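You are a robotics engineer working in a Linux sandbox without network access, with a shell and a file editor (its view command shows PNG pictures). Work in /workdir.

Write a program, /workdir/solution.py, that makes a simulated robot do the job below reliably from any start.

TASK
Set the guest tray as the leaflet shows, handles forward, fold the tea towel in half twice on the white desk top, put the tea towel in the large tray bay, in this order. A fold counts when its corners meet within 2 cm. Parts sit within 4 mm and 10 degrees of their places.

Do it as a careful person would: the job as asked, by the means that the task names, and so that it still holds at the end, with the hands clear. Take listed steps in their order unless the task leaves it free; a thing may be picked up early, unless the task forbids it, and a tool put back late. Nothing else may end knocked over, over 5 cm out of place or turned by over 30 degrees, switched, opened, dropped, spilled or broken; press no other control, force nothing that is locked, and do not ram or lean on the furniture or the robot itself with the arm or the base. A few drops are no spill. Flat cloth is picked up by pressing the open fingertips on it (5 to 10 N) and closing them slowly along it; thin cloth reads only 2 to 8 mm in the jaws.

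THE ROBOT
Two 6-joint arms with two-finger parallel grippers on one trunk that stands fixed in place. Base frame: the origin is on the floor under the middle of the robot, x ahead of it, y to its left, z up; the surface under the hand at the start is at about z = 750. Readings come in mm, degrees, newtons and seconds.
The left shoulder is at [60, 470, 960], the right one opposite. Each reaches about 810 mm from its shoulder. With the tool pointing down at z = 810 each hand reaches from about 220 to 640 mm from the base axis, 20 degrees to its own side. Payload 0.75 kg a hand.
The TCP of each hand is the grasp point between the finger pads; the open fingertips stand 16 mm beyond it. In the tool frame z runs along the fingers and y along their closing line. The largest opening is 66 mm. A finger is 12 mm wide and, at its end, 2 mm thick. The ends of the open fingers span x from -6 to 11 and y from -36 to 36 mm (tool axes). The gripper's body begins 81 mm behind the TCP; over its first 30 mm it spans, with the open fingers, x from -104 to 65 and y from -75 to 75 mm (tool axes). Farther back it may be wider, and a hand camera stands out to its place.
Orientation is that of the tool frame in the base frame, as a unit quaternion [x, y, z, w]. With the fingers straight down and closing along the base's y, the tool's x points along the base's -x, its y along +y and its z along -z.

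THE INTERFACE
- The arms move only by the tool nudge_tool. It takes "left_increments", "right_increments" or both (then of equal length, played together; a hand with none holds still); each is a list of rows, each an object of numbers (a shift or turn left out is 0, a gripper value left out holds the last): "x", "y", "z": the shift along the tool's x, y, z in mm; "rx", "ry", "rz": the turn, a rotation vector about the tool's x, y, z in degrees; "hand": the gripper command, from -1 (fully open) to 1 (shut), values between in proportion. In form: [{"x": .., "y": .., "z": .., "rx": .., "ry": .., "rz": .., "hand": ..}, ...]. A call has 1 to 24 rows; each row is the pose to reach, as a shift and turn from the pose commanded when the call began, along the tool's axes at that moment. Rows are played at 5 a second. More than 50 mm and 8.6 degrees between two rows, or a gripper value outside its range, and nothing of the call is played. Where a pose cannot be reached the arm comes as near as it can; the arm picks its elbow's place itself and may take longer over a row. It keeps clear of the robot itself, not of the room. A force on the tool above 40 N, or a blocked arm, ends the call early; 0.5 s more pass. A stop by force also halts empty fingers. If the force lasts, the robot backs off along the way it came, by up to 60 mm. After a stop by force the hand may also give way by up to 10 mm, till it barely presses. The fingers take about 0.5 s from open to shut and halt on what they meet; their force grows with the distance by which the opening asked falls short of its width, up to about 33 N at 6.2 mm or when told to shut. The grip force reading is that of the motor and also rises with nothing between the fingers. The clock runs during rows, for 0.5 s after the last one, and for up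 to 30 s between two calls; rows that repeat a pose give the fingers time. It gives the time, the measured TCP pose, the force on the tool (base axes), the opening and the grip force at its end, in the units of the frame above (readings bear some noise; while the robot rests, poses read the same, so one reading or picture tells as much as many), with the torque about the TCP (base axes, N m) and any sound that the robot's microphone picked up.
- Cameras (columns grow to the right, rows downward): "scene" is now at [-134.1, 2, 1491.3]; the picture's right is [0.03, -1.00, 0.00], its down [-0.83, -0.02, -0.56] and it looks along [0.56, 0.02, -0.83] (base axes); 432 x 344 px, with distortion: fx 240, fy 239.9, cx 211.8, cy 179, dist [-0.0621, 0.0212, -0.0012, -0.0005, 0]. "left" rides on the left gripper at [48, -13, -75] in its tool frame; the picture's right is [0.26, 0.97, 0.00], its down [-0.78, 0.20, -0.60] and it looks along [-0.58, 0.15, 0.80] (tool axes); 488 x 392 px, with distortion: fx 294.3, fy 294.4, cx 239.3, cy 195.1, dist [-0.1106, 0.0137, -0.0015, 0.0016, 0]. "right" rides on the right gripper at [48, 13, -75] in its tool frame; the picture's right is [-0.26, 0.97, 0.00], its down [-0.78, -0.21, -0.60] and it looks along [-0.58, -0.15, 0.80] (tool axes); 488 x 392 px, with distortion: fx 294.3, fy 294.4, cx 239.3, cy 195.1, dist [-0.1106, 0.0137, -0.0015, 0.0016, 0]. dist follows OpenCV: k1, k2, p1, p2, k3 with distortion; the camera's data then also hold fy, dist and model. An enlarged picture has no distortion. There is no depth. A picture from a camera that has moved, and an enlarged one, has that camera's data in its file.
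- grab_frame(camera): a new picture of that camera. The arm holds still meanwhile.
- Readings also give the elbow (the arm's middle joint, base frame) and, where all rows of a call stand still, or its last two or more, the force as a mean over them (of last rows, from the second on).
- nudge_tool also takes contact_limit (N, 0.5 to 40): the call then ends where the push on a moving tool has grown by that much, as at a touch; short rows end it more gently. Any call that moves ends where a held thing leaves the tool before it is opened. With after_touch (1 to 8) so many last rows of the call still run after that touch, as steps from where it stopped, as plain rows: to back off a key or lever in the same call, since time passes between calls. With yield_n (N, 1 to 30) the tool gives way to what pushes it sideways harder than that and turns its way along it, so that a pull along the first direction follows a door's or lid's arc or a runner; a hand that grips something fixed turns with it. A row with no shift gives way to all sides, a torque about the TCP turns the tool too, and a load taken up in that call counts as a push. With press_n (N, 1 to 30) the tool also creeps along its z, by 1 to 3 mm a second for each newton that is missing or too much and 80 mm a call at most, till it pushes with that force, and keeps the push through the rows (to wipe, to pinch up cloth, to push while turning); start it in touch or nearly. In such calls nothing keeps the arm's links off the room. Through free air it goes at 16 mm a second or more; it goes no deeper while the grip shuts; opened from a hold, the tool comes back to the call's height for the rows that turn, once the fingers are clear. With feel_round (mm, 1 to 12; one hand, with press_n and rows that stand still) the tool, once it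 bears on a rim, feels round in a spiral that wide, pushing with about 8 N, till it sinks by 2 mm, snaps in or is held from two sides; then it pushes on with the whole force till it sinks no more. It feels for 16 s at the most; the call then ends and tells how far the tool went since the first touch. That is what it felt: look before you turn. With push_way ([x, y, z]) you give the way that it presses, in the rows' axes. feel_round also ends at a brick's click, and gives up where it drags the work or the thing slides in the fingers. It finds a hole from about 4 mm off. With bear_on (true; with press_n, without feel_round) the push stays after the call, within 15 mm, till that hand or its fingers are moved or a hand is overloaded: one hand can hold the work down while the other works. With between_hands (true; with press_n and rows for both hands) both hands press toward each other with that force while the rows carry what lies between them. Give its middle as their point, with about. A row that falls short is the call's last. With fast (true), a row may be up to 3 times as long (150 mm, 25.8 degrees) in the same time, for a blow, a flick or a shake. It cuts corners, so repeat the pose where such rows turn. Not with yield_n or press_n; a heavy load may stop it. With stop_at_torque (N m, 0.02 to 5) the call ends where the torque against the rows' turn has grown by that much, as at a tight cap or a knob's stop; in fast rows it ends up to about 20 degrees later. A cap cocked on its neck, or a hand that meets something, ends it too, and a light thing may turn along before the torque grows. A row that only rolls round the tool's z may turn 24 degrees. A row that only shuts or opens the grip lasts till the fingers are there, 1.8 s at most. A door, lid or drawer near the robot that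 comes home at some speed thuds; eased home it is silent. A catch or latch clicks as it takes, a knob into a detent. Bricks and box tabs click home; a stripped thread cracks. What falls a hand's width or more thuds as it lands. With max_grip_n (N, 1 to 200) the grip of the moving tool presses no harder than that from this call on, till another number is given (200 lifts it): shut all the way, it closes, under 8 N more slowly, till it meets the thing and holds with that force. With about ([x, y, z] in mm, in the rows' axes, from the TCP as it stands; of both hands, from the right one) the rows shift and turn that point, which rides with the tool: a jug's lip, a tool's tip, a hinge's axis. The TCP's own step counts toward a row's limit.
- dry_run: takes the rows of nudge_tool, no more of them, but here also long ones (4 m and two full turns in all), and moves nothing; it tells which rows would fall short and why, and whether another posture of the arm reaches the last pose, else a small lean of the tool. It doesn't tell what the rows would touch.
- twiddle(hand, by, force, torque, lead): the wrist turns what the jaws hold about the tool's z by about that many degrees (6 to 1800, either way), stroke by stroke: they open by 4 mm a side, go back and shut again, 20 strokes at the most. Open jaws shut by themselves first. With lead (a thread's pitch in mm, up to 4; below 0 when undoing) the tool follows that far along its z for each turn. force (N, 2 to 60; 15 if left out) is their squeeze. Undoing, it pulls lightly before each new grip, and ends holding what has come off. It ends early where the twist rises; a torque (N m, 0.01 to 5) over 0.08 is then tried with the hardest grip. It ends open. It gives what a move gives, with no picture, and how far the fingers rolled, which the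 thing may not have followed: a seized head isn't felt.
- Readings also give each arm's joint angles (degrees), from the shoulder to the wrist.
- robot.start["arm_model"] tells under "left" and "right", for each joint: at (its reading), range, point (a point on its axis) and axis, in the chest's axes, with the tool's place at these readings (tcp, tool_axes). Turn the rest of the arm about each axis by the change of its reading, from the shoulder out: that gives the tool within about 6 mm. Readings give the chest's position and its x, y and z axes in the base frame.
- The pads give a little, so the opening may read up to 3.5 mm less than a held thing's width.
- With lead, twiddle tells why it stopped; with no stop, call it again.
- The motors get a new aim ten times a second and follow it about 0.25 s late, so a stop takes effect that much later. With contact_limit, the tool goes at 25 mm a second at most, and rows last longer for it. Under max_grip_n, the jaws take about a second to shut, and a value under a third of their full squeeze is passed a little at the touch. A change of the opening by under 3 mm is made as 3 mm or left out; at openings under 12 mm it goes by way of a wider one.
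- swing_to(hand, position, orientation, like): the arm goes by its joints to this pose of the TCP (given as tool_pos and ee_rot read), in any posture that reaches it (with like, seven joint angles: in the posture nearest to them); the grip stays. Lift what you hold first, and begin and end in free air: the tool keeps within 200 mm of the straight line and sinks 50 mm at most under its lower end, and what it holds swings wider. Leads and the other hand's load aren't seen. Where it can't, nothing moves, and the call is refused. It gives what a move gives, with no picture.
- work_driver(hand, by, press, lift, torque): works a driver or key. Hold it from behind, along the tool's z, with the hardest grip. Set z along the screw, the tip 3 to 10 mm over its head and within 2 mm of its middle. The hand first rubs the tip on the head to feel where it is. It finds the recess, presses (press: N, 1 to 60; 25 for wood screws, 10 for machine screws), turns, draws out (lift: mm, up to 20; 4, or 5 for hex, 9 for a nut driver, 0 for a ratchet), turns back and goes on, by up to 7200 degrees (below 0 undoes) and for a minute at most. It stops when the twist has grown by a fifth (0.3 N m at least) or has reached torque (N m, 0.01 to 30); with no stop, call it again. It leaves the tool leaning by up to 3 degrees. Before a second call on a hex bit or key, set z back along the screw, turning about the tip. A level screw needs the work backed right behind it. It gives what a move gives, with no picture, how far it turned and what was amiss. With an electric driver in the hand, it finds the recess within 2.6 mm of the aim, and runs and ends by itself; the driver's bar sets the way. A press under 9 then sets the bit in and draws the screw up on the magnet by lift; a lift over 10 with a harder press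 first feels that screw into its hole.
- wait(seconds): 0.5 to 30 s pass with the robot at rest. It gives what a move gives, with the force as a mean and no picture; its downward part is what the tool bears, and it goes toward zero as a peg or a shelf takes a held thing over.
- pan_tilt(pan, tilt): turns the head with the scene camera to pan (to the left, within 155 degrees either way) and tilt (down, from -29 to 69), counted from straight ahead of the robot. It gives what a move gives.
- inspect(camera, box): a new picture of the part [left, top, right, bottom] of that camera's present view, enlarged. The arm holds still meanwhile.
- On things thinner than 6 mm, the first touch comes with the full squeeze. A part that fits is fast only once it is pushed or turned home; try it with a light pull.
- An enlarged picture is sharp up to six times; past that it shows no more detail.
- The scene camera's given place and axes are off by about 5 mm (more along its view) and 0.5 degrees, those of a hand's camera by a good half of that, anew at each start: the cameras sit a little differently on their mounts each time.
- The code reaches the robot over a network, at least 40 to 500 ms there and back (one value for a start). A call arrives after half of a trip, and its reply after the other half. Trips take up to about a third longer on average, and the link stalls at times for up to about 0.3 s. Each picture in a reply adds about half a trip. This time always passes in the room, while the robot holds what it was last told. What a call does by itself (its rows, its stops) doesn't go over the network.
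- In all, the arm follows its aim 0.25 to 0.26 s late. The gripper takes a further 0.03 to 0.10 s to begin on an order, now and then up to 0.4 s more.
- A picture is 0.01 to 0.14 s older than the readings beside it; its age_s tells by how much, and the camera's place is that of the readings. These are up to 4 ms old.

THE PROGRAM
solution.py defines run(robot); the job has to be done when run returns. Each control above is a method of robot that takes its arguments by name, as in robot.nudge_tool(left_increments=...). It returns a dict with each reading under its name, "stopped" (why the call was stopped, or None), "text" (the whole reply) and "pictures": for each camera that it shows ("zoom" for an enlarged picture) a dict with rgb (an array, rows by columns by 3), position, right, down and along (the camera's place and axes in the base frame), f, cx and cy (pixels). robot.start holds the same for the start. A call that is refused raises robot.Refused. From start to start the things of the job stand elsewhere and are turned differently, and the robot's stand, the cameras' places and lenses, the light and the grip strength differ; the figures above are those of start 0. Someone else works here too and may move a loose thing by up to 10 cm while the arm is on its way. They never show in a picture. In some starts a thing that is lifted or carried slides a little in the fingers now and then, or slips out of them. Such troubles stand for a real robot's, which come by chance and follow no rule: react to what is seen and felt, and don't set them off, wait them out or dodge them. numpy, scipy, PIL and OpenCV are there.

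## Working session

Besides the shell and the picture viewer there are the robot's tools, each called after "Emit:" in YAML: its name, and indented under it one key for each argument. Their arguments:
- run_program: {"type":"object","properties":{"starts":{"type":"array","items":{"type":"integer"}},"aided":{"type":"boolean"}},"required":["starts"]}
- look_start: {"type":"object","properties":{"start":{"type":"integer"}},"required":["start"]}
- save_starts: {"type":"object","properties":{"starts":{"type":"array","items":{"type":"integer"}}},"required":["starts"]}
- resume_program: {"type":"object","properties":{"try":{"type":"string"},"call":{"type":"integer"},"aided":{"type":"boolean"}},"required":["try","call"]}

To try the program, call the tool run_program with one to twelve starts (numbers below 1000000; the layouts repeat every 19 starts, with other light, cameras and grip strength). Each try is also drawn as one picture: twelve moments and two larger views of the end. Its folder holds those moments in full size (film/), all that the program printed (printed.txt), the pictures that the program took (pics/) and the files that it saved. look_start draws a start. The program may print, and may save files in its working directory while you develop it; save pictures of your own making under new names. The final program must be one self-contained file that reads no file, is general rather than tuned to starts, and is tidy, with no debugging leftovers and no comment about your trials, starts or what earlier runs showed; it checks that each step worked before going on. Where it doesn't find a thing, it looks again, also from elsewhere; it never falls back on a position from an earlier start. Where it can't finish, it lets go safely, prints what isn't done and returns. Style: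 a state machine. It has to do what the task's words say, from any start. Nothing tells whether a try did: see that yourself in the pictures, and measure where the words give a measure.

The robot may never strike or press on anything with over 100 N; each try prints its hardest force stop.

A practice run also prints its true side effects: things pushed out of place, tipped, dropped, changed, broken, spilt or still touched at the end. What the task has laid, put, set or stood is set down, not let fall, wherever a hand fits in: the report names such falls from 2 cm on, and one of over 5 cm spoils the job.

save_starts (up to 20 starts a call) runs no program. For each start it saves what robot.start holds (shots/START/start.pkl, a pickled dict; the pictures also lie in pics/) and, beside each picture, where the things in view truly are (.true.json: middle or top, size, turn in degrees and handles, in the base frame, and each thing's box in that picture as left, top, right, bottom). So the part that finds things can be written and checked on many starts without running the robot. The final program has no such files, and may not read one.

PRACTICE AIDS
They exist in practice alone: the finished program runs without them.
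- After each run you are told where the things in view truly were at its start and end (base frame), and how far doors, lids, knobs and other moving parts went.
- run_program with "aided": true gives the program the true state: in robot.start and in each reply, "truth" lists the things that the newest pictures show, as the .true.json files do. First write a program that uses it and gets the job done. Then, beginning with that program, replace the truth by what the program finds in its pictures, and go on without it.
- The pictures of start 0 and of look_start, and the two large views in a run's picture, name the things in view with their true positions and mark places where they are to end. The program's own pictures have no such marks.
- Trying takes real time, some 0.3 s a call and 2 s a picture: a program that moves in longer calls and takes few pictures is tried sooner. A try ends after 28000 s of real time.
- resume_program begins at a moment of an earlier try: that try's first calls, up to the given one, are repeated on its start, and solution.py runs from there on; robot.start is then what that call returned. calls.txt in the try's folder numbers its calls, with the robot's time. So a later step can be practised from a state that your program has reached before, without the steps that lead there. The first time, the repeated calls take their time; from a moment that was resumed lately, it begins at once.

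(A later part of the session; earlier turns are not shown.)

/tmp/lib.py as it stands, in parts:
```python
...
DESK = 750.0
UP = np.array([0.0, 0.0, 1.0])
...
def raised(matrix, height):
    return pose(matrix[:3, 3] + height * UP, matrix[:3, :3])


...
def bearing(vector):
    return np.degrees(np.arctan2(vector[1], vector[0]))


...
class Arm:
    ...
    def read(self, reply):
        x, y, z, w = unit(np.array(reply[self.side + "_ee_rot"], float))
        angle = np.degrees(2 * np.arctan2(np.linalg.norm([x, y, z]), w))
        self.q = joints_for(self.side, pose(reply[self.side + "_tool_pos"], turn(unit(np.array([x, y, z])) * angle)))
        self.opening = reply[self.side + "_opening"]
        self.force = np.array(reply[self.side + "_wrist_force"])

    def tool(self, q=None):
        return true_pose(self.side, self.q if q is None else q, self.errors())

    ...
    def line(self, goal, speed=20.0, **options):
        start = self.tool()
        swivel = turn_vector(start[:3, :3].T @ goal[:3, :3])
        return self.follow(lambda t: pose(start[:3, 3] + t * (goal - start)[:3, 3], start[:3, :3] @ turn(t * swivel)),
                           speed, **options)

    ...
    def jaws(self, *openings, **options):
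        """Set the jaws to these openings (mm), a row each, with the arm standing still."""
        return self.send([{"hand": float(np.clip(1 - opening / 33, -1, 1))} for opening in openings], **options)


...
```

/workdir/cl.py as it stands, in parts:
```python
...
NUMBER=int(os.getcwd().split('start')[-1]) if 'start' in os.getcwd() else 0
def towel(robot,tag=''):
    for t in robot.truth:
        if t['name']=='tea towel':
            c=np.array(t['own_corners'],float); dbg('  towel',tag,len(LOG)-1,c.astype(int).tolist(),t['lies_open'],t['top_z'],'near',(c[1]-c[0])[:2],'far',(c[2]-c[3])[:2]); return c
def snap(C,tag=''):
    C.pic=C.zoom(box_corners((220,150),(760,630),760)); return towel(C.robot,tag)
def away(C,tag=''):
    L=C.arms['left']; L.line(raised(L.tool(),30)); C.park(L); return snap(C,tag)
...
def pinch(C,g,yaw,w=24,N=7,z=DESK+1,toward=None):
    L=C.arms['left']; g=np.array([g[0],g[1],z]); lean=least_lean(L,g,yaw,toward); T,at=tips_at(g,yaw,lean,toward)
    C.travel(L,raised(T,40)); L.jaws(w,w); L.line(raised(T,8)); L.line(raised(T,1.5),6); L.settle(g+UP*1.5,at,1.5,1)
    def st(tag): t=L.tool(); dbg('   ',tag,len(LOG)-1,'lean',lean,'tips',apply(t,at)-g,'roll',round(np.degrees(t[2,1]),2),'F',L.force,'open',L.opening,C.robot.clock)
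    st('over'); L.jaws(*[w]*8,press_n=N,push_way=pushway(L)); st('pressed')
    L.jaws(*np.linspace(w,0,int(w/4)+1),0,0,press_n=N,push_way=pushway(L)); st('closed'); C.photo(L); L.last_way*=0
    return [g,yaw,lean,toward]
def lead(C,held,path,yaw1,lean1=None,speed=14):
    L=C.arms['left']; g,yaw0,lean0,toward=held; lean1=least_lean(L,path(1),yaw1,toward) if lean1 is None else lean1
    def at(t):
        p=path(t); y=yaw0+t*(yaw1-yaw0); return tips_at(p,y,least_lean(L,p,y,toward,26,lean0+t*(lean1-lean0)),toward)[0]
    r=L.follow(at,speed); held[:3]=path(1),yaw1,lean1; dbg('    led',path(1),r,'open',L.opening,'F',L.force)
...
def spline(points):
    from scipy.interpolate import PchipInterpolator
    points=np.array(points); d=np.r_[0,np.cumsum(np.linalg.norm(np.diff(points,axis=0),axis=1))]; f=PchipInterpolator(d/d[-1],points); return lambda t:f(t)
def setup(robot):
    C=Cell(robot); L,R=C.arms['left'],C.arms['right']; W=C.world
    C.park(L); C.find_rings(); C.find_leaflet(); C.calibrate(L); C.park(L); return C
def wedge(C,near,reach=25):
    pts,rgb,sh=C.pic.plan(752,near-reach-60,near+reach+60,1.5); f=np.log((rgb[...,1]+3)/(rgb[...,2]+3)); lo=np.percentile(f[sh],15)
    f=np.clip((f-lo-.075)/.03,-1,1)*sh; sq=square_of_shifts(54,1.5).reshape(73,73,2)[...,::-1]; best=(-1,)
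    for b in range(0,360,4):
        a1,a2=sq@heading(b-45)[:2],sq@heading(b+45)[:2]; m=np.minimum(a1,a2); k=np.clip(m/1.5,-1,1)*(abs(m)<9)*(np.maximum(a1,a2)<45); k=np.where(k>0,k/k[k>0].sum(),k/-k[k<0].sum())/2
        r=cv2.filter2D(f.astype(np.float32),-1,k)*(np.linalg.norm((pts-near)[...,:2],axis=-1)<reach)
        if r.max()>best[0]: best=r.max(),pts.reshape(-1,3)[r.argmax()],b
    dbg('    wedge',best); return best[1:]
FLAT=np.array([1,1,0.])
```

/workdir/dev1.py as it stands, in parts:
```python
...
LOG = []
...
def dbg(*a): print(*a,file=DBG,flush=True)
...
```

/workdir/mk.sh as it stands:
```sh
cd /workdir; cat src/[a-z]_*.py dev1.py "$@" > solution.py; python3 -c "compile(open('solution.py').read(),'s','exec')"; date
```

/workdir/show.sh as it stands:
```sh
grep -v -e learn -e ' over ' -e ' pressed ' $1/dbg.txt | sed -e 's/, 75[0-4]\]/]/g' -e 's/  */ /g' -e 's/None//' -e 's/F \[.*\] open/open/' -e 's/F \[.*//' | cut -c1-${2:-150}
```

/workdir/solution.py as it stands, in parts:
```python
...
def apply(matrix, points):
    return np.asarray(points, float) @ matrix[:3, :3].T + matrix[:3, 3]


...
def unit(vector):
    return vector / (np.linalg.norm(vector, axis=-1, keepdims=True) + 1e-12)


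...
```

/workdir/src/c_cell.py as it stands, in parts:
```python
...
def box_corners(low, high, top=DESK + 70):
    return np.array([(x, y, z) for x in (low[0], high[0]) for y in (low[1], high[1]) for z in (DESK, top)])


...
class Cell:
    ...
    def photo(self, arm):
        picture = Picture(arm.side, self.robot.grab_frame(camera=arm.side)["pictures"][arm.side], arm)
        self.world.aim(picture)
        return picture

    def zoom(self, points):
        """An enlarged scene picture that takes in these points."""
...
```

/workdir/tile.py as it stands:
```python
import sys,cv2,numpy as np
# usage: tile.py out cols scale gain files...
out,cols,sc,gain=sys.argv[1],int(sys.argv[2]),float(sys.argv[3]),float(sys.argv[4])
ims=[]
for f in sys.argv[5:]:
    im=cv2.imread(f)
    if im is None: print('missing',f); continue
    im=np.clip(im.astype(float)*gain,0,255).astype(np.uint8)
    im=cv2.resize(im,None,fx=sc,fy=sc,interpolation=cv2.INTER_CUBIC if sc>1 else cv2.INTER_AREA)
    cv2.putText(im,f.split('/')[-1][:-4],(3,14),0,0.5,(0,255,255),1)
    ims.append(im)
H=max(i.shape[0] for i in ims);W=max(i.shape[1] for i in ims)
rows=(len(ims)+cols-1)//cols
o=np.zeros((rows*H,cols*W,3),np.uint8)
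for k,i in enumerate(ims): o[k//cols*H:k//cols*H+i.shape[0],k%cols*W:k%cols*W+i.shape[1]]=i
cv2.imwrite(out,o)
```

View /workdir/v/t1.png

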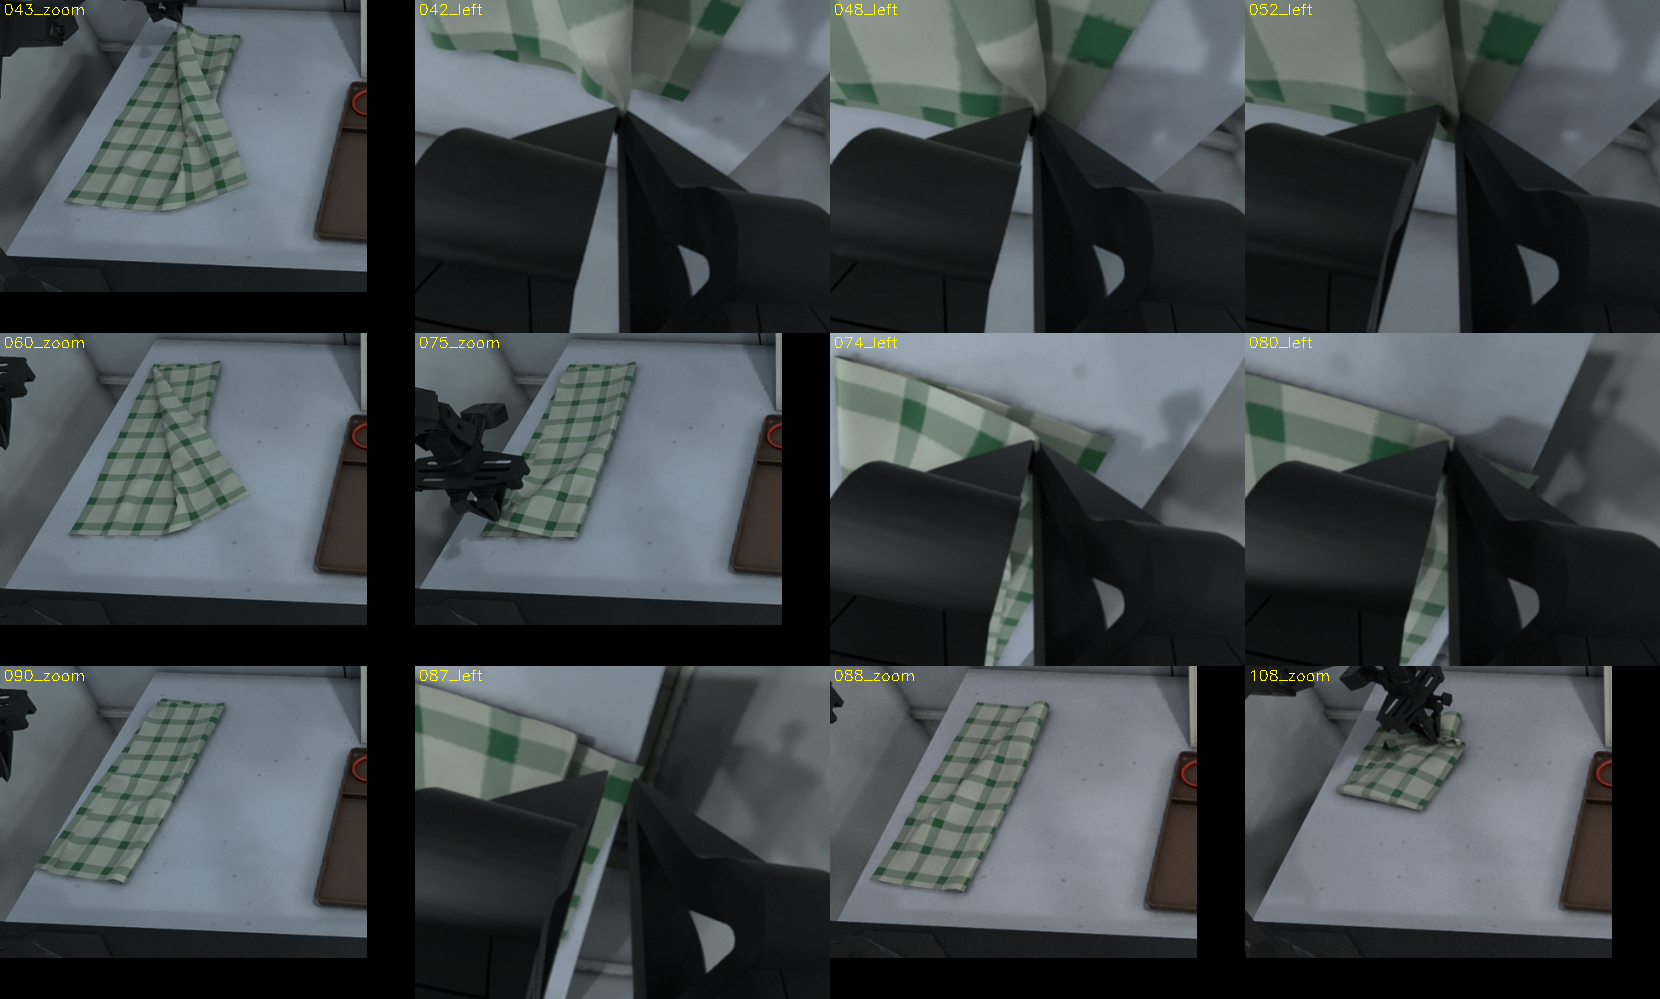

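```bash
cd /workdir && z(){ ls runs/010_start$1/pics/*zoom.png | sed -n "$2p"; }; for s in 32 51 108 127 89; do ls runs/010_start$s/pics/ | grep zoom.png | tr '\n' ' '; echo; done; sh show.sh runs/010_start51 | head -14;  python3 tile.py v/t1.png 4 0.9 1.4 $(z 32 7) $(z 32 9) $(z 51 7) $(z 51 9) $(z 108 7) $(z 108 9) $(z 127 7) $(z 127 9)
```

```text
002_zoom.png 003_zoom.png 005_zoom.png 026_zoom.png 027_zoom.png 039_zoom.png 043_zoom.png 045_zoom.png 049_zoom.png 058_zoom.png 059_zoom.png 069_zoom.png 073_zoom.png 075_zoom.png 079_zoom.png 087_zoom.png 099_zoom.png 102_zoom.png 106_zoom.png 109_zoom.png 117_zoom.png 
002_zoom.png 003_zoom.png 004_zoom.png 024_zoom.png 025_zoom.png 037_zoom.png 042_zoom.png 044_zoom.png 047_zoom.png 057_zoom.png 058_zoom.png 068_zoom.png 071_zoom.png 
002_zoom.png 003_zoom.png 004_zoom.png 024_zoom.png 025_zoom.png 037_zoom.png 042_zoom.png 045_zoom.png 048_zoom.png 063_zoom.png 064_zoom.png 074_zoom.png 079_zoom.png 081_zoom.png 084_zoom.png 099_zoom.png 110_zoom.png 113_zoom.png 116_zoom.png 120_zoom.png 129_zoom.png 
002_zoom.png 004_zoom.png 005_zoom.png 026_zoom.png 027_zoom.png 039_zoom.png 043_zoom.png 045_zoom.png 049_zoom.png 064_zoom.png 065_zoom.png 076_zoom.png 081_zoom.png 084_zoom.png 087_zoom.png 101_zoom.png 111_zoom.png 115_zoom.png 118_zoom.png 121_zoom.png 129_zoom.png 
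002_zoom.png 003_zoom.png 005_zoom.png 025_zoom.png 027_zoom.png 038_zoom.png 042_zoom.png 044_zoom.png 047_zoom.png 057_zoom.png 058_zoom.png 069_zoom.png 073_zoom.png 075_zoom.png 078_zoom.png 088_zoom.png 098_zoom.png 101_zoom.png 105_zoom.png 108_zoom.png 116_zoom.png 
 towel begin 20 [[302, 592], [281, 298], [697, 272], [713, 568]] 0.99 762.0 near [ -21. -294.] far [ -16. -296.]
VARIANT 16 130 60 0.5 1 1
 towel 21 [[302, 592], [281, 298], [697, 272], [713, 568]] 0.99 762.0 near [ -21. -294.] far [ -16. -296.]
 wedge (np.float32(0.9541842), array([708. , 263.5, 752. ]), 132)
 closed 28 lean 25 tips [0.8 2.1 2. ] roll 0.0 open 1.4 53.4
 towel target 30 [[306, 592], [283, 296], [692, 279, 758], [720, 560]] 0.99 759.0 near [ -23. -296.] far [ -28. -281.]
 led [692.9 521. 805. ]  open 1.3 
 towel target 34 [[308, 591], [296, 438], [686, 530, 812], [722, 563]] 0.6 812.0 near [ -12. -153.] far [-36. -33.]
 led [711.7 544.7 775. ]  open 1.3 
 towel target 36 [[316, 590], [314, 436], [702, 552, 782], [733, 576]] 0.59 782.0 near [ -2. -154.] far [-31. -24.]
 led [723.6 565.3 755. ]  open 1.3 
 towel target 39 [[329, 592], [333, 438], [715, 574, 763], [745, 590]] 0.58 782.0 near [ 4. -154.] far [-30. -16.]
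 led [724.6 595.3 755. ]  open 8.6 
 towel AFTER 47 [[329, 592], [332, 438], [695, 596, 765], [744, 603]] 0.6 777.0 near [ 3. -154.] far [-49. -7.]
```

View /workdir/v/t1.png

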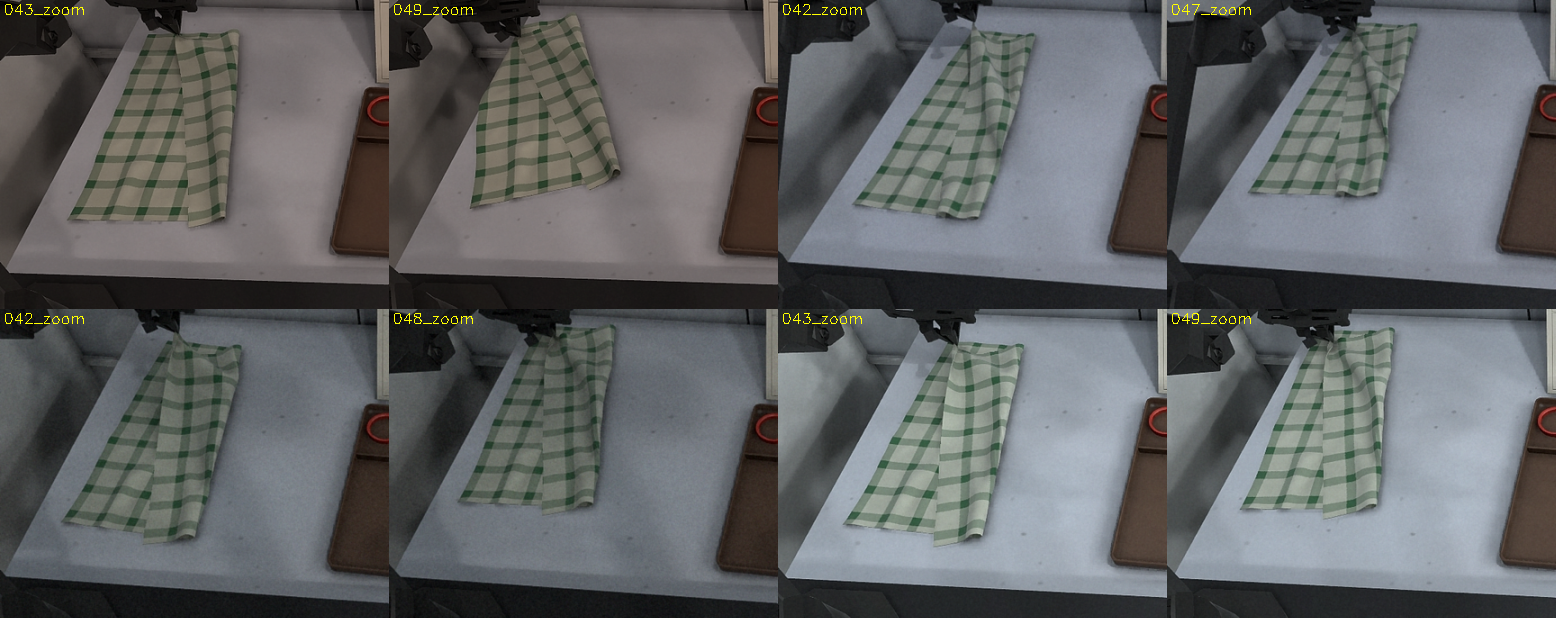

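```bash
cd /workdir && python3 - <<'E'
s=open('cl.py').read()
s=s.replace("def snap(C,tag=''):\n    C.pic=C.zoom(box_corners((220,150),(760,630),760)); return towel(C.robot,tag)",
"OFFSET=np.zeros(3)\ndef snap(C,tag=''):\n    C.pic=C.zoom(box_corners((220,150),(760,630),760)); return towel(C.robot,tag)+OFFSET")
s+='''
def begin(robot):
    C=setup(robot); c=snap(C,'begin'); OFFSET[:]=np.mean([wedge(C,p)[0]-p for p in c],0)*FLAT; dbg('offset',OFFSET); return C,c+OFFSET
'''
s=s.replace("dbg('    wedge',best); ","")
open('cl.py','w').write(s)
E
cat > e8.py <<'E'
def main(robot):
    k=(NUMBER-1)//19-1; C,c=begin(robot); L=C.arms['left']
    way,H,w,hl=[(0,90,24,20),(0,120,24,20),(0,150,24,20),(0,175,24,20),(0,120,50,44),(0,150,50,44),(1,130,24,20),(1,170,24,20),(1,210,24,20),(1,170,50,44)][k]
    dbg('VARIANT',way,H,w,hl); u,v=axes(c)
    a,b,out=((c[1]+c[2])/2,(c[0]+c[3])/2,v) if way==0 else ((c[0]+c[1])/2,(c[2]+c[3])/2,u)
    held=pinch(C,a+(hl-w/2)*out,bearing(out)+(90 if way else -90),w,toward=bearing(u)); snap(C)
    g=held[0]; t=b*FLAT-hl/2*out+UP*(DESK+6)
    path=spline([g+(t-g)*s+UP*H*h for s,h in ((0,0),(.25,.57),(.5,1),(.75,.6),(1,0))])
    for s in (.25,.5,.75,1):
        lead(C,held,lambda x:path(s-.25+.25*x),held[1]); snap(C)
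    C.photo(L); L.jaws(12,24,24); L.line(raised(L.tool(),30),8); C.photo(L); c=away(C,'AFTER')
    dbg('RESULT',way,H,w,*([c[1]-c[0],c[2]-c[3]] if way==0 else [c[0]-c[3],c[1]-c[2]]))
E
sh mk.sh cl.py e8.py
```

```text
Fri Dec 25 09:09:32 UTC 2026
```

Emit:
run_program:
  starts: [20,39,58,77,96,115,134,153,172,191]
  aided: true

```text
start 20: the program crashed; ended at 37 s after 20 calls; force stops 0; side effects: none; picture: runs/011_start20/film.png
truly, at the start (base frame, mm): guest tray middle [415.0, 36.0, 760.0], turned -87.0 degrees; red cup holder middle [460.0, -414.0, 770.0], turned 89.0 degrees; small white cup middle [322.0, -282.0, 786.0], turned -82.0 degrees; yellow cup holder middle [599.0, -399.0, 770.0], turned -87.0 degrees; small white cup middle [362.0, -413.0, 780.0], turned -138.0 degrees; green cup holder middle [540.0, -195.0, 776.0], turned -180.0 degrees; small white cup middle [484.0, -293.0, 786.0], turned 28.0 degrees; blue cup holder middle [376.0, -195.0, 776.0], turned -180.0 degrees; small white cup middle [460.0, -173.0, 786.0], turned 16.0 degrees; tea towel middle [515.0, 358.0, 751.0], its own corners [[315.0, 513.0, 752.0], [301.0, 219.0, 751.0], [718.0, 202.0, 754.0], [727.0, 500.0, 752.0]], 99% lying open; white desk top top [507.0, 35.0, 750.0], turned -90.0 degrees; large tray bay top [361.0, 33.0, 755.0], turned -87.0 degrees; cup board middle [414.0, -250.0, 753.0], turned -90.0 degrees; tray leaflet middle [702.0, -59.0, 883.0], turned -88.0 degrees
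truly, at the end (base frame, mm): guest tray middle [415.0, 36.0, 760.0], turned -87.0 degrees; red cup holder middle [460.0, -414.0, 770.0], turned 89.0 degrees; small white cup middle [322.0, -282.0, 786.0], turned -82.0 degrees; yellow cup holder middle [599.0, -399.0, 770.0], turned -87.0 degrees; small white cup middle [362.0, -413.0, 780.0], turned -138.0 degrees; green cup holder middle [540.0, -195.0, 776.0], turned -180.0 degrees; small white cup middle [484.0, -293.0, 786.0], turned 28.0 degrees; blue cup holder middle [376.0, -195.0, 776.0], turned -180.0 degrees; small white cup middle [460.0, -173.0, 786.0], turned 16.0 degrees; tea towel middle [515.0, 358.0, 751.0], its own corners [[315.0, 513.0, 752.0], [301.0, 219.0, 751.0], [718.0, 202.0, 754.0], [727.0, 500.0, 752.0]], 99% lying open; white desk top top [507.0, 35.0, 750.0], turned -90.0 degrees; large tray bay top [361.0, 33.0, 755.0], turned -87.0 degrees; cup board middle [414.0, -250.0, 753.0], turned -90.0 degrees; tray leaflet middle [702.0, -59.0, 883.0], turned -88.0 degrees
real 42 cpu 3
Traceback (most recent call last):
  File "solution.py", line 835, in run
    try: main(Rec(robot))
         ~~~~^^^^^^^^^^^^
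  File "solution.py", line 897, in main
    dbg('VARIANT',way,H,w,hl); u,v=axes(c)
                                   ^^^^
NameError: name 'axes' is not defined

start 39: the program crashed; ended at 43 s after 20 calls; force stops 0; side effects: none; picture: runs/011_start39/film.png
truly, at the start (base frame, mm): guest tray middle [415.0, 36.0, 760.0], turned -87.0 degrees; red cup holder middle [460.0, -414.0, 770.0], turned 89.0 degrees; small white cup middle [322.0, -282.0, 786.0], turned -82.0 degrees; yellow cup holder middle [599.0, -400.0, 770.0], turned -87.0 degrees; small white cup middle [362.0, -413.0, 780.0], turned -138.0 degrees; green cup holder middle [540.0, -195.0, 776.0], turned 180.0 degrees; small white cup middle [484.0, -293.0, 786.0], turned 28.0 degrees; blue cup holder middle [376.0, -195.0, 776.0], turned 180.0 degrees; small white cup middle [460.0, -173.0, 786.0], turned 16.0 degrees; tea towel middle [515.0, 358.0, 751.0], its own corners [[315.0, 513.0, 752.0], [301.0, 219.0, 751.0], [718.0, 202.0, 754.0], [727.0, 500.0, 752.0]], 99% lying open; white desk top top [507.0, 34.0, 750.0], turned -90.0 degrees; large tray bay top [361.0, 33.0, 755.0], turned -87.0 degrees; cup board middle [414.0, -250.0, 753.0], turned -90.0 degrees; tray leaflet middle [702.0, -59.0, 883.0], turned -88.0 degrees
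truly, at the end (base frame, mm): guest tray middle [415.0, 36.0, 760.0], turned -87.0 degrees; red cup holder middle [460.0, -414.0, 770.0], turned 89.0 degrees; small white cup middle [322.0, -282.0, 786.0], turned -82.0 degrees; yellow cup holder middle [599.0, -400.0, 770.0], turned -87.0 degrees; small white cup middle [362.0, -413.0, 780.0], turned -138.0 degrees; green cup holder middle [540.0, -195.0, 776.0], turned 180.0 degrees; small white cup middle [484.0, -293.0, 786.0], turned 28.0 degrees; blue cup holder middle [376.0, -195.0, 776.0], turned 180.0 degrees; small white cup middle [460.0, -173.0, 786.0], turned 16.0 degrees; tea towel middle [515.0, 358.0, 751.0], its own corners [[315.0, 513.0, 752.0], [301.0, 219.0, 751.0], [718.0, 202.0, 754.0], [727.0, 500.0, 752.0]], 99% lying open; white desk top top [507.0, 34.0, 750.0], turned -90.0 degrees; large tray bay top [361.0, 33.0, 755.0], turned -87.0 degrees; cup board middle [414.0, -250.0, 753.0], turned -90.0 degrees; tray leaflet middle [702.0, -59.0, 883.0], turned -88.0 degrees
real 45 cpu 3
Traceback (most recent call last):
  File "solution.py", line 835, in run
    try: main(Rec(robot))
         ~~~~^^^^^^^^^^^^
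  File "solution.py", line 897, in main
    dbg('VARIANT',way,H,w,hl); u,v=axes(c)
                                   ^^^^
NameError: name 'axes' is not defined

start 58: the program crashed; ended at 36 s after 20 calls; force stops 0; side effects: none; picture: runs/011_start58/film.png
truly, at the start (base frame, mm): guest tray middle [415.0, 36.0, 760.0], turned -87.0 degrees; red cup holder middle [460.0, -414.0, 770.0], turned 89.0 degrees; small white cup middle [322.0, -282.0, 786.0], turned -82.0 degrees; yellow cup holder middle [599.0, -399.0, 770.0], turned -87.0 degrees; small white cup middle [362.0, -413.0, 780.0], turned -138.0 degrees; green cup holder middle [540.0, -195.0, 776.0], turned -180.0 degrees; small white cup middle [484.0, -293.0, 786.0], turned 28.0 degrees; blue cup holder middle [376.0, -195.0, 776.0], turned -180.0 degrees; small white cup middle [460.0, -173.0, 786.0], turned 16.0 degrees; tea towel middle [515.0, 358.0, 751.0], its own corners [[315.0, 513.0, 752.0], [301.0, 219.0, 751.0], [718.0, 202.0, 754.0], [727.0, 500.0, 752.0]], 99% lying open; white desk top top [507.0, 35.0, 750.0], turned -90.0 degrees; large tray bay top [361.0, 33.0, 755.0], turned -87.0 degrees; cup board middle [414.0, -250.0, 753.0], turned -90.0 degrees
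truly, at the end (base frame, mm): guest tray middle [415.0, 36.0, 760.0], turned -87.0 degrees; red cup holder middle [460.0, -414.0, 770.0], turned 89.0 degrees; small white cup middle [322.0, -282.0, 786.0], turned -82.0 degrees; yellow cup holder middle [599.0, -399.0, 770.0], turned -87.0 degrees; small white cup middle [362.0, -413.0, 780.0], turned -138.0 degrees; green cup holder middle [540.0, -195.0, 776.0], turned -180.0 degrees; small white cup middle [484.0, -293.0, 786.0], turned 28.0 degrees; blue cup holder middle [376.0, -195.0, 776.0], turned -180.0 degrees; small white cup middle [460.0, -173.0, 786.0], turned 16.0 degrees; tea towel middle [515.0, 358.0, 751.0], its own corners [[315.0, 513.0, 752.0], [301.0, 219.0, 751.0], [718.0, 202.0, 754.0], [727.0, 500.0, 752.0]], 99% lying open; white desk top top [507.0, 35.0, 750.0], turned -90.0 degrees; large tray bay top [361.0, 33.0, 755.0], turned -87.0 degrees; cup board middle [414.0, -250.0, 753.0], turned -90.0 degrees
real 41 cpu 3
Traceback (most recent call last):
  File "solution.py", line 835, in run
    try: main(Rec(robot))
         ~~~~^^^^^^^^^^^^
  File "solution.py", line 897, in main
    dbg('VARIANT',way,H,w,hl); u,v=axes(c)
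                                   ^^^^
NameError: name 'axes' is not defined

start 77: the program crashed; ended at 41 s after 20 calls; force stops 0; side effects: none; picture: runs/011_start77/film.png
truly, at the start (base frame, mm): guest tray middle [415.0, 36.0, 760.0], turned -87.0 degrees; red cup holder middle [460.0, -414.0, 770.0], turned 89.0 degrees; small white cup middle [322.0, -282.0, 786.0], turned -82.0 degrees; yellow cup holder middle [599.0, -400.0, 770.0], turned -87.0 degrees; small white cup middle [362.0, -413.0, 780.0], turned -138.0 degrees; green cup holder middle [540.0, -195.0, 776.0], turned 180.0 degrees; small white cup middle [484.0, -293.0, 786.0], turned 28.0 degrees; blue cup holder middle [376.0, -195.0, 776.0], turned 180.0 degrees; small white cup middle [460.0, -173.0, 786.0], turned 16.0 degrees; tea towel middle [515.0, 358.0, 751.0], its own corners [[315.0, 513.0, 752.0], [301.0, 219.0, 751.0], [718.0, 202.0, 754.0], [727.0, 500.0, 752.0]], 99% lying open; white desk top top [507.0, 34.0, 750.0], turned -90.0 degrees; large tray bay top [361.0, 33.0, 755.0], turned -87.0 degrees; cup board middle [414.0, -250.0, 753.0], turned -90.0 degrees; tray leaflet middle [702.0, -59.0, 883.0], turned -88.0 degrees
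truly, at the end (base frame, mm): guest tray middle [415.0, 36.0, 760.0], turned -87.0 degrees; red cup holder middle [460.0, -414.0, 770.0], turned 89.0 degrees; small white cup middle [322.0, -282.0, 786.0], turned -82.0 degrees; yellow cup holder middle [599.0, -400.0, 770.0], turned -87.0 degrees; small white cup middle [362.0, -413.0, 780.0], turned -138.0 degrees; green cup holder middle [540.0, -195.0, 776.0], turned 180.0 degrees; small white cup middle [484.0, -293.0, 786.0], turned 28.0 degrees; blue cup holder middle [376.0, -195.0, 776.0], turned 180.0 degrees; small white cup middle [460.0, -173.0, 786.0], turned 16.0 degrees; tea towel middle [515.0, 358.0, 751.0], its own corners [[315.0, 513.0, 752.0], [301.0, 219.0, 751.0], [718.0, 202.0, 754.0], [727.0, 500.0, 752.0]], 99% lying open; white desk top top [507.0, 34.0, 750.0], turned -90.0 degrees; large tray bay top [361.0, 33.0, 755.0], turned -87.0 degrees; cup board middle [414.0, -250.0, 753.0], turned -90.0 degrees; tray leaflet middle [702.0, -59.0, 883.0], turned -88.0 degrees
real 47 cpu 3
Traceback (most recent call last):
  File "solution.py", line 835, in run
    try: main(Rec(robot))
         ~~~~^^^^^^^^^^^^
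  File "solution.py", line 897, in main
    dbg('VARIANT',way,H,w,hl); u,v=axes(c)
                                   ^^^^
NameError: name 'axes' is not defined

start 96: the program crashed; ended at 36 s after 20 calls; force stops 0; side effects: none; picture: runs/011_start96/film.png
truly, at the start (base frame, mm): guest tray middle [415.0, 36.0, 760.0], turned -87.0 degrees; red cup holder middle [460.0, -414.0, 770.0], turned 89.0 degrees; small white cup middle [322.0, -282.0, 786.0], turned -82.0 degrees; yellow cup holder middle [599.0, -400.0, 770.0], turned -87.0 degrees; small white cup middle [362.0, -413.0, 780.0], turned -138.0 degrees; green cup holder middle [540.0, -195.0, 776.0], turned 180.0 degrees; small white cup middle [484.0, -293.0, 786.0], turned 28.0 degrees; blue cup holder middle [376.0, -195.0, 776.0], turned 180.0 degrees; small white cup middle [460.0, -173.0, 786.0], turned 16.0 degrees; tea towel middle [515.0, 358.0, 751.0], its own corners [[315.0, 513.0, 752.0], [301.0, 219.0, 751.0], [718.0, 202.0, 754.0], [727.0, 500.0, 752.0]], 99% lying open; white desk top top [507.0, 34.0, 750.0], turned -90.0 degrees; large tray bay top [361.0, 33.0, 755.0], turned -87.0 degrees; cup board middle [414.0, -250.0, 753.0], turned -90.0 degrees
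truly, at the end (base frame, mm): guest tray middle [415.0, 36.0, 760.0], turned -87.0 degrees; red cup holder middle [460.0, -414.0, 770.0], turned 89.0 degrees; small white cup middle [322.0, -282.0, 786.0], turned -82.0 degrees; yellow cup holder middle [599.0, -400.0, 770.0], turned -87.0 degrees; small white cup middle [362.0, -413.0, 780.0], turned -138.0 degrees; green cup holder middle [540.0, -195.0, 776.0], turned 180.0 degrees; small white cup middle [484.0, -293.0, 786.0], turned 28.0 degrees; blue cup holder middle [376.0, -195.0, 776.0], turned 180.0 degrees; small white cup middle [460.0, -173.0, 786.0], turned 16.0 degrees; tea towel middle [515.0, 358.0, 751.0], its own corners [[315.0, 513.0, 752.0], [301.0, 219.0, 751.0], [718.0, 202.0, 754.0], [727.0, 500.0, 752.0]], 99% lying open; white desk top top [507.0, 34.0, 750.0], turned -90.0 degrees; large tray bay top [361.0, 33.0, 755.0], turned -87.0 degrees; cup board middle [414.0, -250.0, 753.0], turned -90.0 degrees
real 41 cpu 3
Traceback (most recent call last):
  File "solution.py", line 835, in run
    try: main(Rec(robot))
         ~~~~^^^^^^^^^^^^
  File "solution.py", line 897, in main
    dbg('VARIANT',way,H,w,hl); u,v=axes(c)
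                                   ^^^^
NameError: name 'axes' is not defined

start 115: the program crashed; ended at 35 s after 20 calls; force stops 0; side effects: none; picture: runs/011_start115/film.png
truly, at the start (base frame, mm): guest tray middle [415.0, 36.0, 760.0], turned -87.0 degrees; red cup holder middle [460.0, -414.0, 770.0], turned 89.0 degrees; small white cup middle [322.0, -282.0, 786.0], turned -82.0 degrees; yellow cup holder middle [599.0, -400.0, 770.0], turned -87.0 degrees; small white cup middle [362.0, -413.0, 780.0], turned -138.0 degrees; green cup holder middle [540.0, -195.0, 776.0], turned 180.0 degrees; small white cup middle [484.0, -293.0, 786.0], turned 28.0 degrees; blue cup holder middle [376.0, -195.0, 776.0], turned 180.0 degrees; small white cup middle [460.0, -173.0, 786.0], turned 16.0 degrees; tea towel middle [515.0, 358.0, 751.0], its own corners [[315.0, 513.0, 752.0], [301.0, 219.0, 751.0], [718.0, 202.0, 754.0], [727.0, 500.0, 752.0]], 99% lying open; white desk top top [507.0, 34.0, 750.0], turned -90.0 degrees; large tray bay top [361.0, 33.0, 755.0], turned -87.0 degrees; cup board middle [414.0, -250.0, 753.0], turned -90.0 degrees; tray leaflet middle [702.0, -59.0, 883.0], turned -88.0 degrees
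truly, at the end (base frame, mm): guest tray middle [415.0, 36.0, 760.0], turned -87.0 degrees; red cup holder middle [460.0, -414.0, 770.0], turned 89.0 degrees; small white cup middle [322.0, -282.0, 786.0], turned -82.0 degrees; yellow cup holder middle [599.0, -400.0, 770.0], turned -87.0 degrees; small white cup middle [362.0, -413.0, 780.0], turned -138.0 degrees; green cup holder middle [540.0, -195.0, 776.0], turned 180.0 degrees; small white cup middle [484.0, -293.0, 786.0], turned 28.0 degrees; blue cup holder middle [376.0, -195.0, 776.0], turned 180.0 degrees; small white cup middle [460.0, -173.0, 786.0], turned 16.0 degrees; tea towel middle [515.0, 358.0, 751.0], its own corners [[315.0, 513.0, 752.0], [301.0, 219.0, 751.0], [718.0, 202.0, 754.0], [727.0, 500.0, 752.0]], 99% lying open; white desk top top [507.0, 34.0, 750.0], turned -90.0 degrees; large tray bay top [361.0, 33.0, 755.0], turned -87.0 degrees; cup board middle [414.0, -250.0, 753.0], turned -90.0 degrees; tray leaflet middle [702.0, -59.0, 883.0], turned -88.0 degrees
real 38 cpu 3
Traceback (most recent call last):
  File "solution.py", line 835, in run
    try: main(Rec(robot))
         ~~~~^^^^^^^^^^^^
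  File "solution.py", line 897, in main
    dbg('VARIANT',way,H,w,hl); u,v=axes(c)
                                   ^^^^
NameError: name 'axes' is not defined

start 134: the program crashed; ended at 40 s after 20 calls; force stops 0; side effects: none; picture: runs/011_start134/film.png
truly, at the start (base frame, mm): guest tray middle [415.0, 36.0, 760.0], turned -87.0 degrees; red cup holder middle [460.0, -414.0, 770.0], turned 89.0 degrees; small white cup middle [322.0, -282.0, 786.0], turned -82.0 degrees; yellow cup holder middle [599.0, -399.0, 770.0], turned -87.0 degrees; small white cup middle [362.0, -413.0, 780.0], turned -138.0 degrees; green cup holder middle [540.0, -195.0, 776.0], turned -180.0 degrees; small white cup middle [484.0, -293.0, 786.0], turned 28.0 degrees; blue cup holder middle [376.0, -195.0, 776.0], turned -180.0 degrees; small white cup middle [460.0, -173.0, 786.0], turned 16.0 degrees; tea towel middle [515.0, 358.0, 751.0], its own corners [[315.0, 513.0, 752.0], [301.0, 219.0, 751.0], [718.0, 202.0, 754.0], [727.0, 500.0, 752.0]], 99% lying open; white desk top top [507.0, 35.0, 750.0], turned -90.0 degrees; large tray bay top [361.0, 33.0, 755.0], turned -87.0 degrees; cup board middle [414.0, -250.0, 753.0], turned -90.0 degrees; tray leaflet middle [702.0, -59.0, 883.0], turned -88.0 degrees
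truly, at the end (base frame, mm): guest tray middle [415.0, 36.0, 760.0], turned -87.0 degrees; red cup holder middle [460.0, -414.0, 770.0], turned 89.0 degrees; small white cup middle [322.0, -282.0, 786.0], turned -82.0 degrees; yellow cup holder middle [599.0, -399.0, 770.0], turned -87.0 degrees; small white cup middle [362.0, -413.0, 780.0], turned -138.0 degrees; green cup holder middle [540.0, -195.0, 776.0], turned -180.0 degrees; small white cup middle [484.0, -293.0, 786.0], turned 28.0 degrees; blue cup holder middle [376.0, -195.0, 776.0], turned -180.0 degrees; small white cup middle [460.0, -173.0, 786.0], turned 16.0 degrees; tea towel middle [515.0, 358.0, 751.0], its own corners [[315.0, 513.0, 752.0], [301.0, 219.0, 751.0], [718.0, 202.0, 754.0], [727.0, 500.0, 752.0]], 99% lying open; white desk top top [507.0, 35.0, 750.0], turned -90.0 degrees; large tray bay top [361.0, 33.0, 755.0], turned -87.0 degrees; cup board middle [414.0, -250.0, 753.0], turned -90.0 degrees; tray leaflet middle [702.0, -59.0, 883.0], turned -88.0 degrees
real 46 cpu 3
Traceback (most recent call last):
  File "solution.py", line 835, in run
    try: main(Rec(robot))
         ~~~~^^^^^^^^^^^^
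  File "solution.py", line 897, in main
    dbg('VARIANT',way,H,w,hl); u,v=axes(c)
                                   ^^^^
NameError: name 'axes' is not defined

start 153: the program crashed; ended at 36 s after 20 calls; force stops 0; side effects: none; picture: runs/011_start153/film.png
truly, at the start (base frame, mm): guest tray middle [415.0, 36.0, 760.0], turned -87.0 degrees; red cup holder middle [460.0, -414.0, 770.0], turned 89.0 degrees; small white cup middle [322.0, -282.0, 786.0], turned -82.0 degrees; yellow cup holder middle [599.0, -399.0, 770.0], turned -87.0 degrees; small white cup middle [362.0, -413.0, 780.0], turned -138.0 degrees; green cup holder middle [540.0, -195.0, 776.0], turned -180.0 degrees; small white cup middle [484.0, -293.0, 786.0], turned 28.0 degrees; blue cup holder middle [376.0, -195.0, 776.0], turned -180.0 degrees; small white cup middle [460.0, -173.0, 786.0], turned 16.0 degrees; tea towel middle [515.0, 358.0, 751.0], its own corners [[315.0, 513.0, 752.0], [301.0, 219.0, 751.0], [718.0, 202.0, 754.0], [727.0, 500.0, 752.0]], 99% lying open; white desk top top [507.0, 35.0, 750.0], turned -90.0 degrees; large tray bay top [361.0, 33.0, 755.0], turned -87.0 degrees; cup board middle [414.0, -250.0, 753.0], turned -90.0 degrees; tray leaflet middle [702.0, -59.0, 883.0], turned -88.0 degrees
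truly, at the end (base frame, mm): guest tray middle [415.0, 36.0, 760.0], turned -87.0 degrees; red cup holder middle [460.0, -414.0, 770.0], turned 89.0 degrees; small white cup middle [322.0, -282.0, 786.0], turned -82.0 degrees; yellow cup holder middle [599.0, -399.0, 770.0], turned -87.0 degrees; small white cup middle [362.0, -413.0, 780.0], turned -138.0 degrees; green cup holder middle [540.0, -195.0, 776.0], turned -180.0 degrees; small white cup middle [484.0, -293.0, 786.0], turned 28.0 degrees; blue cup holder middle [376.0, -195.0, 776.0], turned -180.0 degrees; small white cup middle [460.0, -173.0, 786.0], turned 16.0 degrees; tea towel middle [515.0, 358.0, 751.0], its own corners [[315.0, 513.0, 752.0], [301.0, 219.0, 751.0], [718.0, 202.0, 754.0], [727.0, 500.0, 752.0]], 99% lying open; white desk top top [507.0, 35.0, 750.0], turned -90.0 degrees; large tray bay top [361.0, 33.0, 755.0], turned -87.0 degrees; cup board middle [414.0, -250.0, 753.0], turned -90.0 degrees; tray leaflet middle [702.0, -59.0, 883.0], turned -88.0 degrees
real 43 cpu 3
Traceback (most recent call last):
  File "solution.py", line 835, in run
    try: main(Rec(robot))
         ~~~~^^^^^^^^^^^^
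  File "solution.py", line 897, in main
    dbg('VARIANT',way,H,w,hl); u,v=axes(c)
                                   ^^^^
NameError: name 'axes' is not defined

start 172: the program crashed; ended at 35 s after 20 calls; force stops 0; side effects: none; picture: runs/011_start172/film.png
truly, at the start (base frame, mm): guest tray middle [415.0, 36.0, 760.0], turned -87.0 degrees; red cup holder middle [460.0, -414.0, 770.0], turned 89.0 degrees; small white cup middle [322.0, -282.0, 786.0], turned -82.0 degrees; yellow cup holder middle [599.0, -400.0, 770.0], turned -87.0 degrees; small white cup middle [362.0, -413.0, 780.0], turned -138.0 degrees; green cup holder middle [540.0, -195.0, 776.0], turned 180.0 degrees; small white cup middle [484.0, -293.0, 786.0], turned 28.0 degrees; blue cup holder middle [376.0, -195.0, 776.0], turned 180.0 degrees; small white cup middle [460.0, -173.0, 786.0], turned 16.0 degrees; tea towel middle [515.0, 358.0, 751.0], its own corners [[315.0, 513.0, 752.0], [301.0, 219.0, 751.0], [718.0, 202.0, 754.0], [727.0, 500.0, 752.0]], 99% lying open; white desk top top [507.0, 34.0, 750.0], turned -90.0 degrees; large tray bay top [361.0, 33.0, 755.0], turned -87.0 degrees; cup board middle [414.0, -250.0, 753.0], turned -90.0 degrees; tray leaflet middle [702.0, -59.0, 883.0], turned -88.0 degrees
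truly, at the end (base frame, mm): guest tray middle [415.0, 36.0, 760.0], turned -87.0 degrees; red cup holder middle [460.0, -414.0, 770.0], turned 89.0 degrees; small white cup middle [322.0, -282.0, 786.0], turned -82.0 degrees; yellow cup holder middle [599.0, -400.0, 770.0], turned -87.0 degrees; small white cup middle [362.0, -413.0, 780.0], turned -138.0 degrees; green cup holder middle [540.0, -195.0, 776.0], turned 180.0 degrees; small white cup middle [484.0, -293.0, 786.0], turned 28.0 degrees; blue cup holder middle [376.0, -195.0, 776.0], turned 180.0 degrees; small white cup middle [460.0, -173.0, 786.0], turned 16.0 degrees; tea towel middle [515.0, 358.0, 751.0], its own corners [[315.0, 513.0, 752.0], [301.0, 219.0, 751.0], [718.0, 202.0, 754.0], [727.0, 500.0, 752.0]], 99% lying open; white desk top top [507.0, 34.0, 750.0], turned -90.0 degrees; large tray bay top [361.0, 33.0, 755.0], turned -87.0 degrees; cup board middle [414.0, -250.0, 753.0], turned -90.0 degrees
real 40 cpu 3
Traceback (most recent call last):
  File "solution.py", line 835, in run
    try: main(Rec(robot))
         ~~~~^^^^^^^^^^^^
  File "solution.py", line 897, in main
    dbg('VARIANT',way,H,w,hl); u,v=axes(c)
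                                   ^^^^
NameError: name 'axes' is not defined

start 191: the program crashed; ended at 40 s after 20 calls; force stops 0; side effects: none; picture: runs/011_start191/film.png
truly, at the start (base frame, mm): guest tray middle [415.0, 36.0, 760.0], turned -87.0 degrees; red cup holder middle [460.0, -414.0, 770.0], turned 89.0 degrees; small white cup middle [322.0, -282.0, 786.0], turned -82.0 degrees; yellow cup holder middle [599.0, -400.0, 770.0], turned -87.0 degrees; small white cup middle [362.0, -413.0, 780.0], turned -138.0 degrees; green cup holder middle [540.0, -195.0, 776.0], turned 180.0 degrees; small white cup middle [484.0, -293.0, 786.0], turned 28.0 degrees; blue cup holder middle [376.0, -195.0, 776.0], turned 180.0 degrees; small white cup middle [460.0, -173.0, 786.0], turned 16.0 degrees; tea towel middle [515.0, 358.0, 751.0], its own corners [[315.0, 513.0, 752.0], [301.0, 219.0, 751.0], [718.0, 202.0, 754.0], [727.0, 500.0, 752.0]], 99% lying open; white desk top top [507.0, 34.0, 750.0], turned -90.0 degrees; large tray bay top [361.0, 33.0, 755.0], turned -87.0 degrees; cup board middle [414.0, -250.0, 753.0], turned -90.0 degrees
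truly, at the end (base frame, mm): guest tray middle [415.0, 36.0, 760.0], turned -87.0 degrees; red cup holder middle [460.0, -414.0, 770.0], turned 89.0 degrees; small white cup middle [322.0, -282.0, 786.0], turned -82.0 degrees; yellow cup holder middle [599.0, -400.0, 770.0], turned -87.0 degrees; small white cup middle [362.0, -413.0, 780.0], turned -138.0 degrees; green cup holder middle [540.0, -195.0, 776.0], turned 180.0 degrees; small white cup middle [484.0, -293.0, 786.0], turned 28.0 degrees; blue cup holder middle [376.0, -195.0, 776.0], turned 180.0 degrees; small white cup middle [460.0, -173.0, 786.0], turned 16.0 degrees; tea towel middle [515.0, 358.0, 751.0], its own corners [[315.0, 513.0, 752.0], [301.0, 219.0, 751.0], [718.0, 202.0, 754.0], [727.0, 500.0, 752.0]], 99% lying open; white desk top top [507.0, 34.0, 750.0], turned -90.0 degrees; large tray bay top [361.0, 33.0, 755.0], turned -87.0 degrees; cup board middle [414.0, -250.0, 753.0], turned -90.0 degrees
real 43 cpu 3
Traceback (most recent call last):
  File "solution.py", line 835, in run
    try: main(Rec(robot))
         ~~~~^^^^^^^^^^^^
  File "solution.py", line 897, in main
    dbg('VARIANT',way,H,w,hl); u,v=axes(c)
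                                   ^^^^
NameError: name 'axes' is not defined
```

```bash
cd /workdir && cat >> cl.py <<'E'
def axes(c): return unit((c[2]+c[3]-c[0]-c[1])*FLAT),unit((c[0]+c[3]-c[1]-c[2])*FLAT)
E
cat > names.py <<'E'
import dis,builtins,sys,types
code=compile(open('solution.py').read(),'s','exec'); known=set(dir(builtins))|{i.argval for i in dis.get_instructions(code) if i.opname in('STORE_NAME','STORE_GLOBAL')}
def walk(c):
    for i in dis.get_instructions(c):
        if i.opname=='LOAD_GLOBAL' and i.argval not in known: print('UNDEFINED',i.argval,'in',c.co_name)
    for k in c.co_consts:
        if isinstance(k,types.CodeType): walk(k)
walk(code)
E
cat > mock.py <<'E'
import sys,os,pickle,runpy,numpy as np,traceback
from scipy.spatial.transform import Rotation as Ro
LOGF=os.environ.get('LOGF','/workdir/runs/011_start20/log.pkl'); LOG=pickle.load(open(LOGF,'rb'))
class Refused(Exception): pass
class Mock:
    Refused=Refused
    def __init__(s):
        s.start=LOG[0][2]; s.state={k:v for k,v in s.start.items() if k!='pictures'}; s.n=0
    def nudge_tool(s,**k):
        s.n+=1
        for side in('left','right'):
            rows=k.get(side+'_increments')
            if not rows: continue
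            assert len(rows)<=24
            p,R=np.array(s.state[side+'_tool_pos']),Ro.from_quat(s.state[side+'_ee_rot']); lp,lr=np.zeros(3),Ro.identity(); m=3 if k.get('fast') else 1
            for r in rows:
                d=np.array([r.get(a,0) for a in 'xyz']); q=Ro.from_rotvec(np.radians([r.get(a,0) for a in('rx','ry','rz')]))
                if np.linalg.norm(d-lp)>50*m or np.degrees((lr.inv()*q).magnitude())>8.6*m: raise Refused(f'row too far {d-lp} {np.degrees((lr.inv()*q).as_rotvec())}')
                lp,lr=d,q; s.state['clock']+=.2
                if 'hand' in r: s.state[side+'_opening']=max(2.1,33*(1-r['hand']))
            s.state[side+'_tool_pos']=(p+R.apply(lp)).tolist(); s.state[side+'_ee_rot']=(R*lr).as_quat().tolist()
        s.state['clock']+=.7
        return dict(s.state,stopped=None,pictures={})
    def inspect(s,**k): return [r for n,_,r in LOG if n=='inspect'][-1]
    def grab_frame(s,camera): return dict(pictures={camera:s.start['pictures'][camera]})
    def wait(s,seconds): return dict(s.state,stopped=None,pictures={})
for n in sys.argv[1:]:
    d=f'/tmp/mock/start{n}'; os.makedirs(d,exist_ok=True); os.chdir(d); os.environ['MOCK']='1'; m=Mock()
    try: runpy.run_path('/workdir/solution.py')['run'](m); print(n,'ok',m.n,round(m.state['clock']))
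    except Exception: print(n,traceback.format_exc(limit=-3))
E
sed -i "s/    C.park(L); C.find_rings(); C.find_leaflet(); C.calibrate(L); C.park(L); return C/    C.park(L)\n    if not os.environ.get('MOCK'): C.find_rings(); C.find_leaflet(); C.calibrate(L); C.park(L)\n    return C/" cl.py
cat > mk.sh <<'E'
cd /workdir; cat src/[a-z]_*.py dev1.py "$@" > solution.py; python3 names.py; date
E
sh mk.sh cl.py e8.py; python3 mock.py 20 77 115 134 172 191 | grep -v real
```

```text
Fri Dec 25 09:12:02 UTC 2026
20 ok 16 35
77 ok 16 37
115 ok 16 37
134 ok 16 38
172 ok 16 39
191 ok 16 39
```

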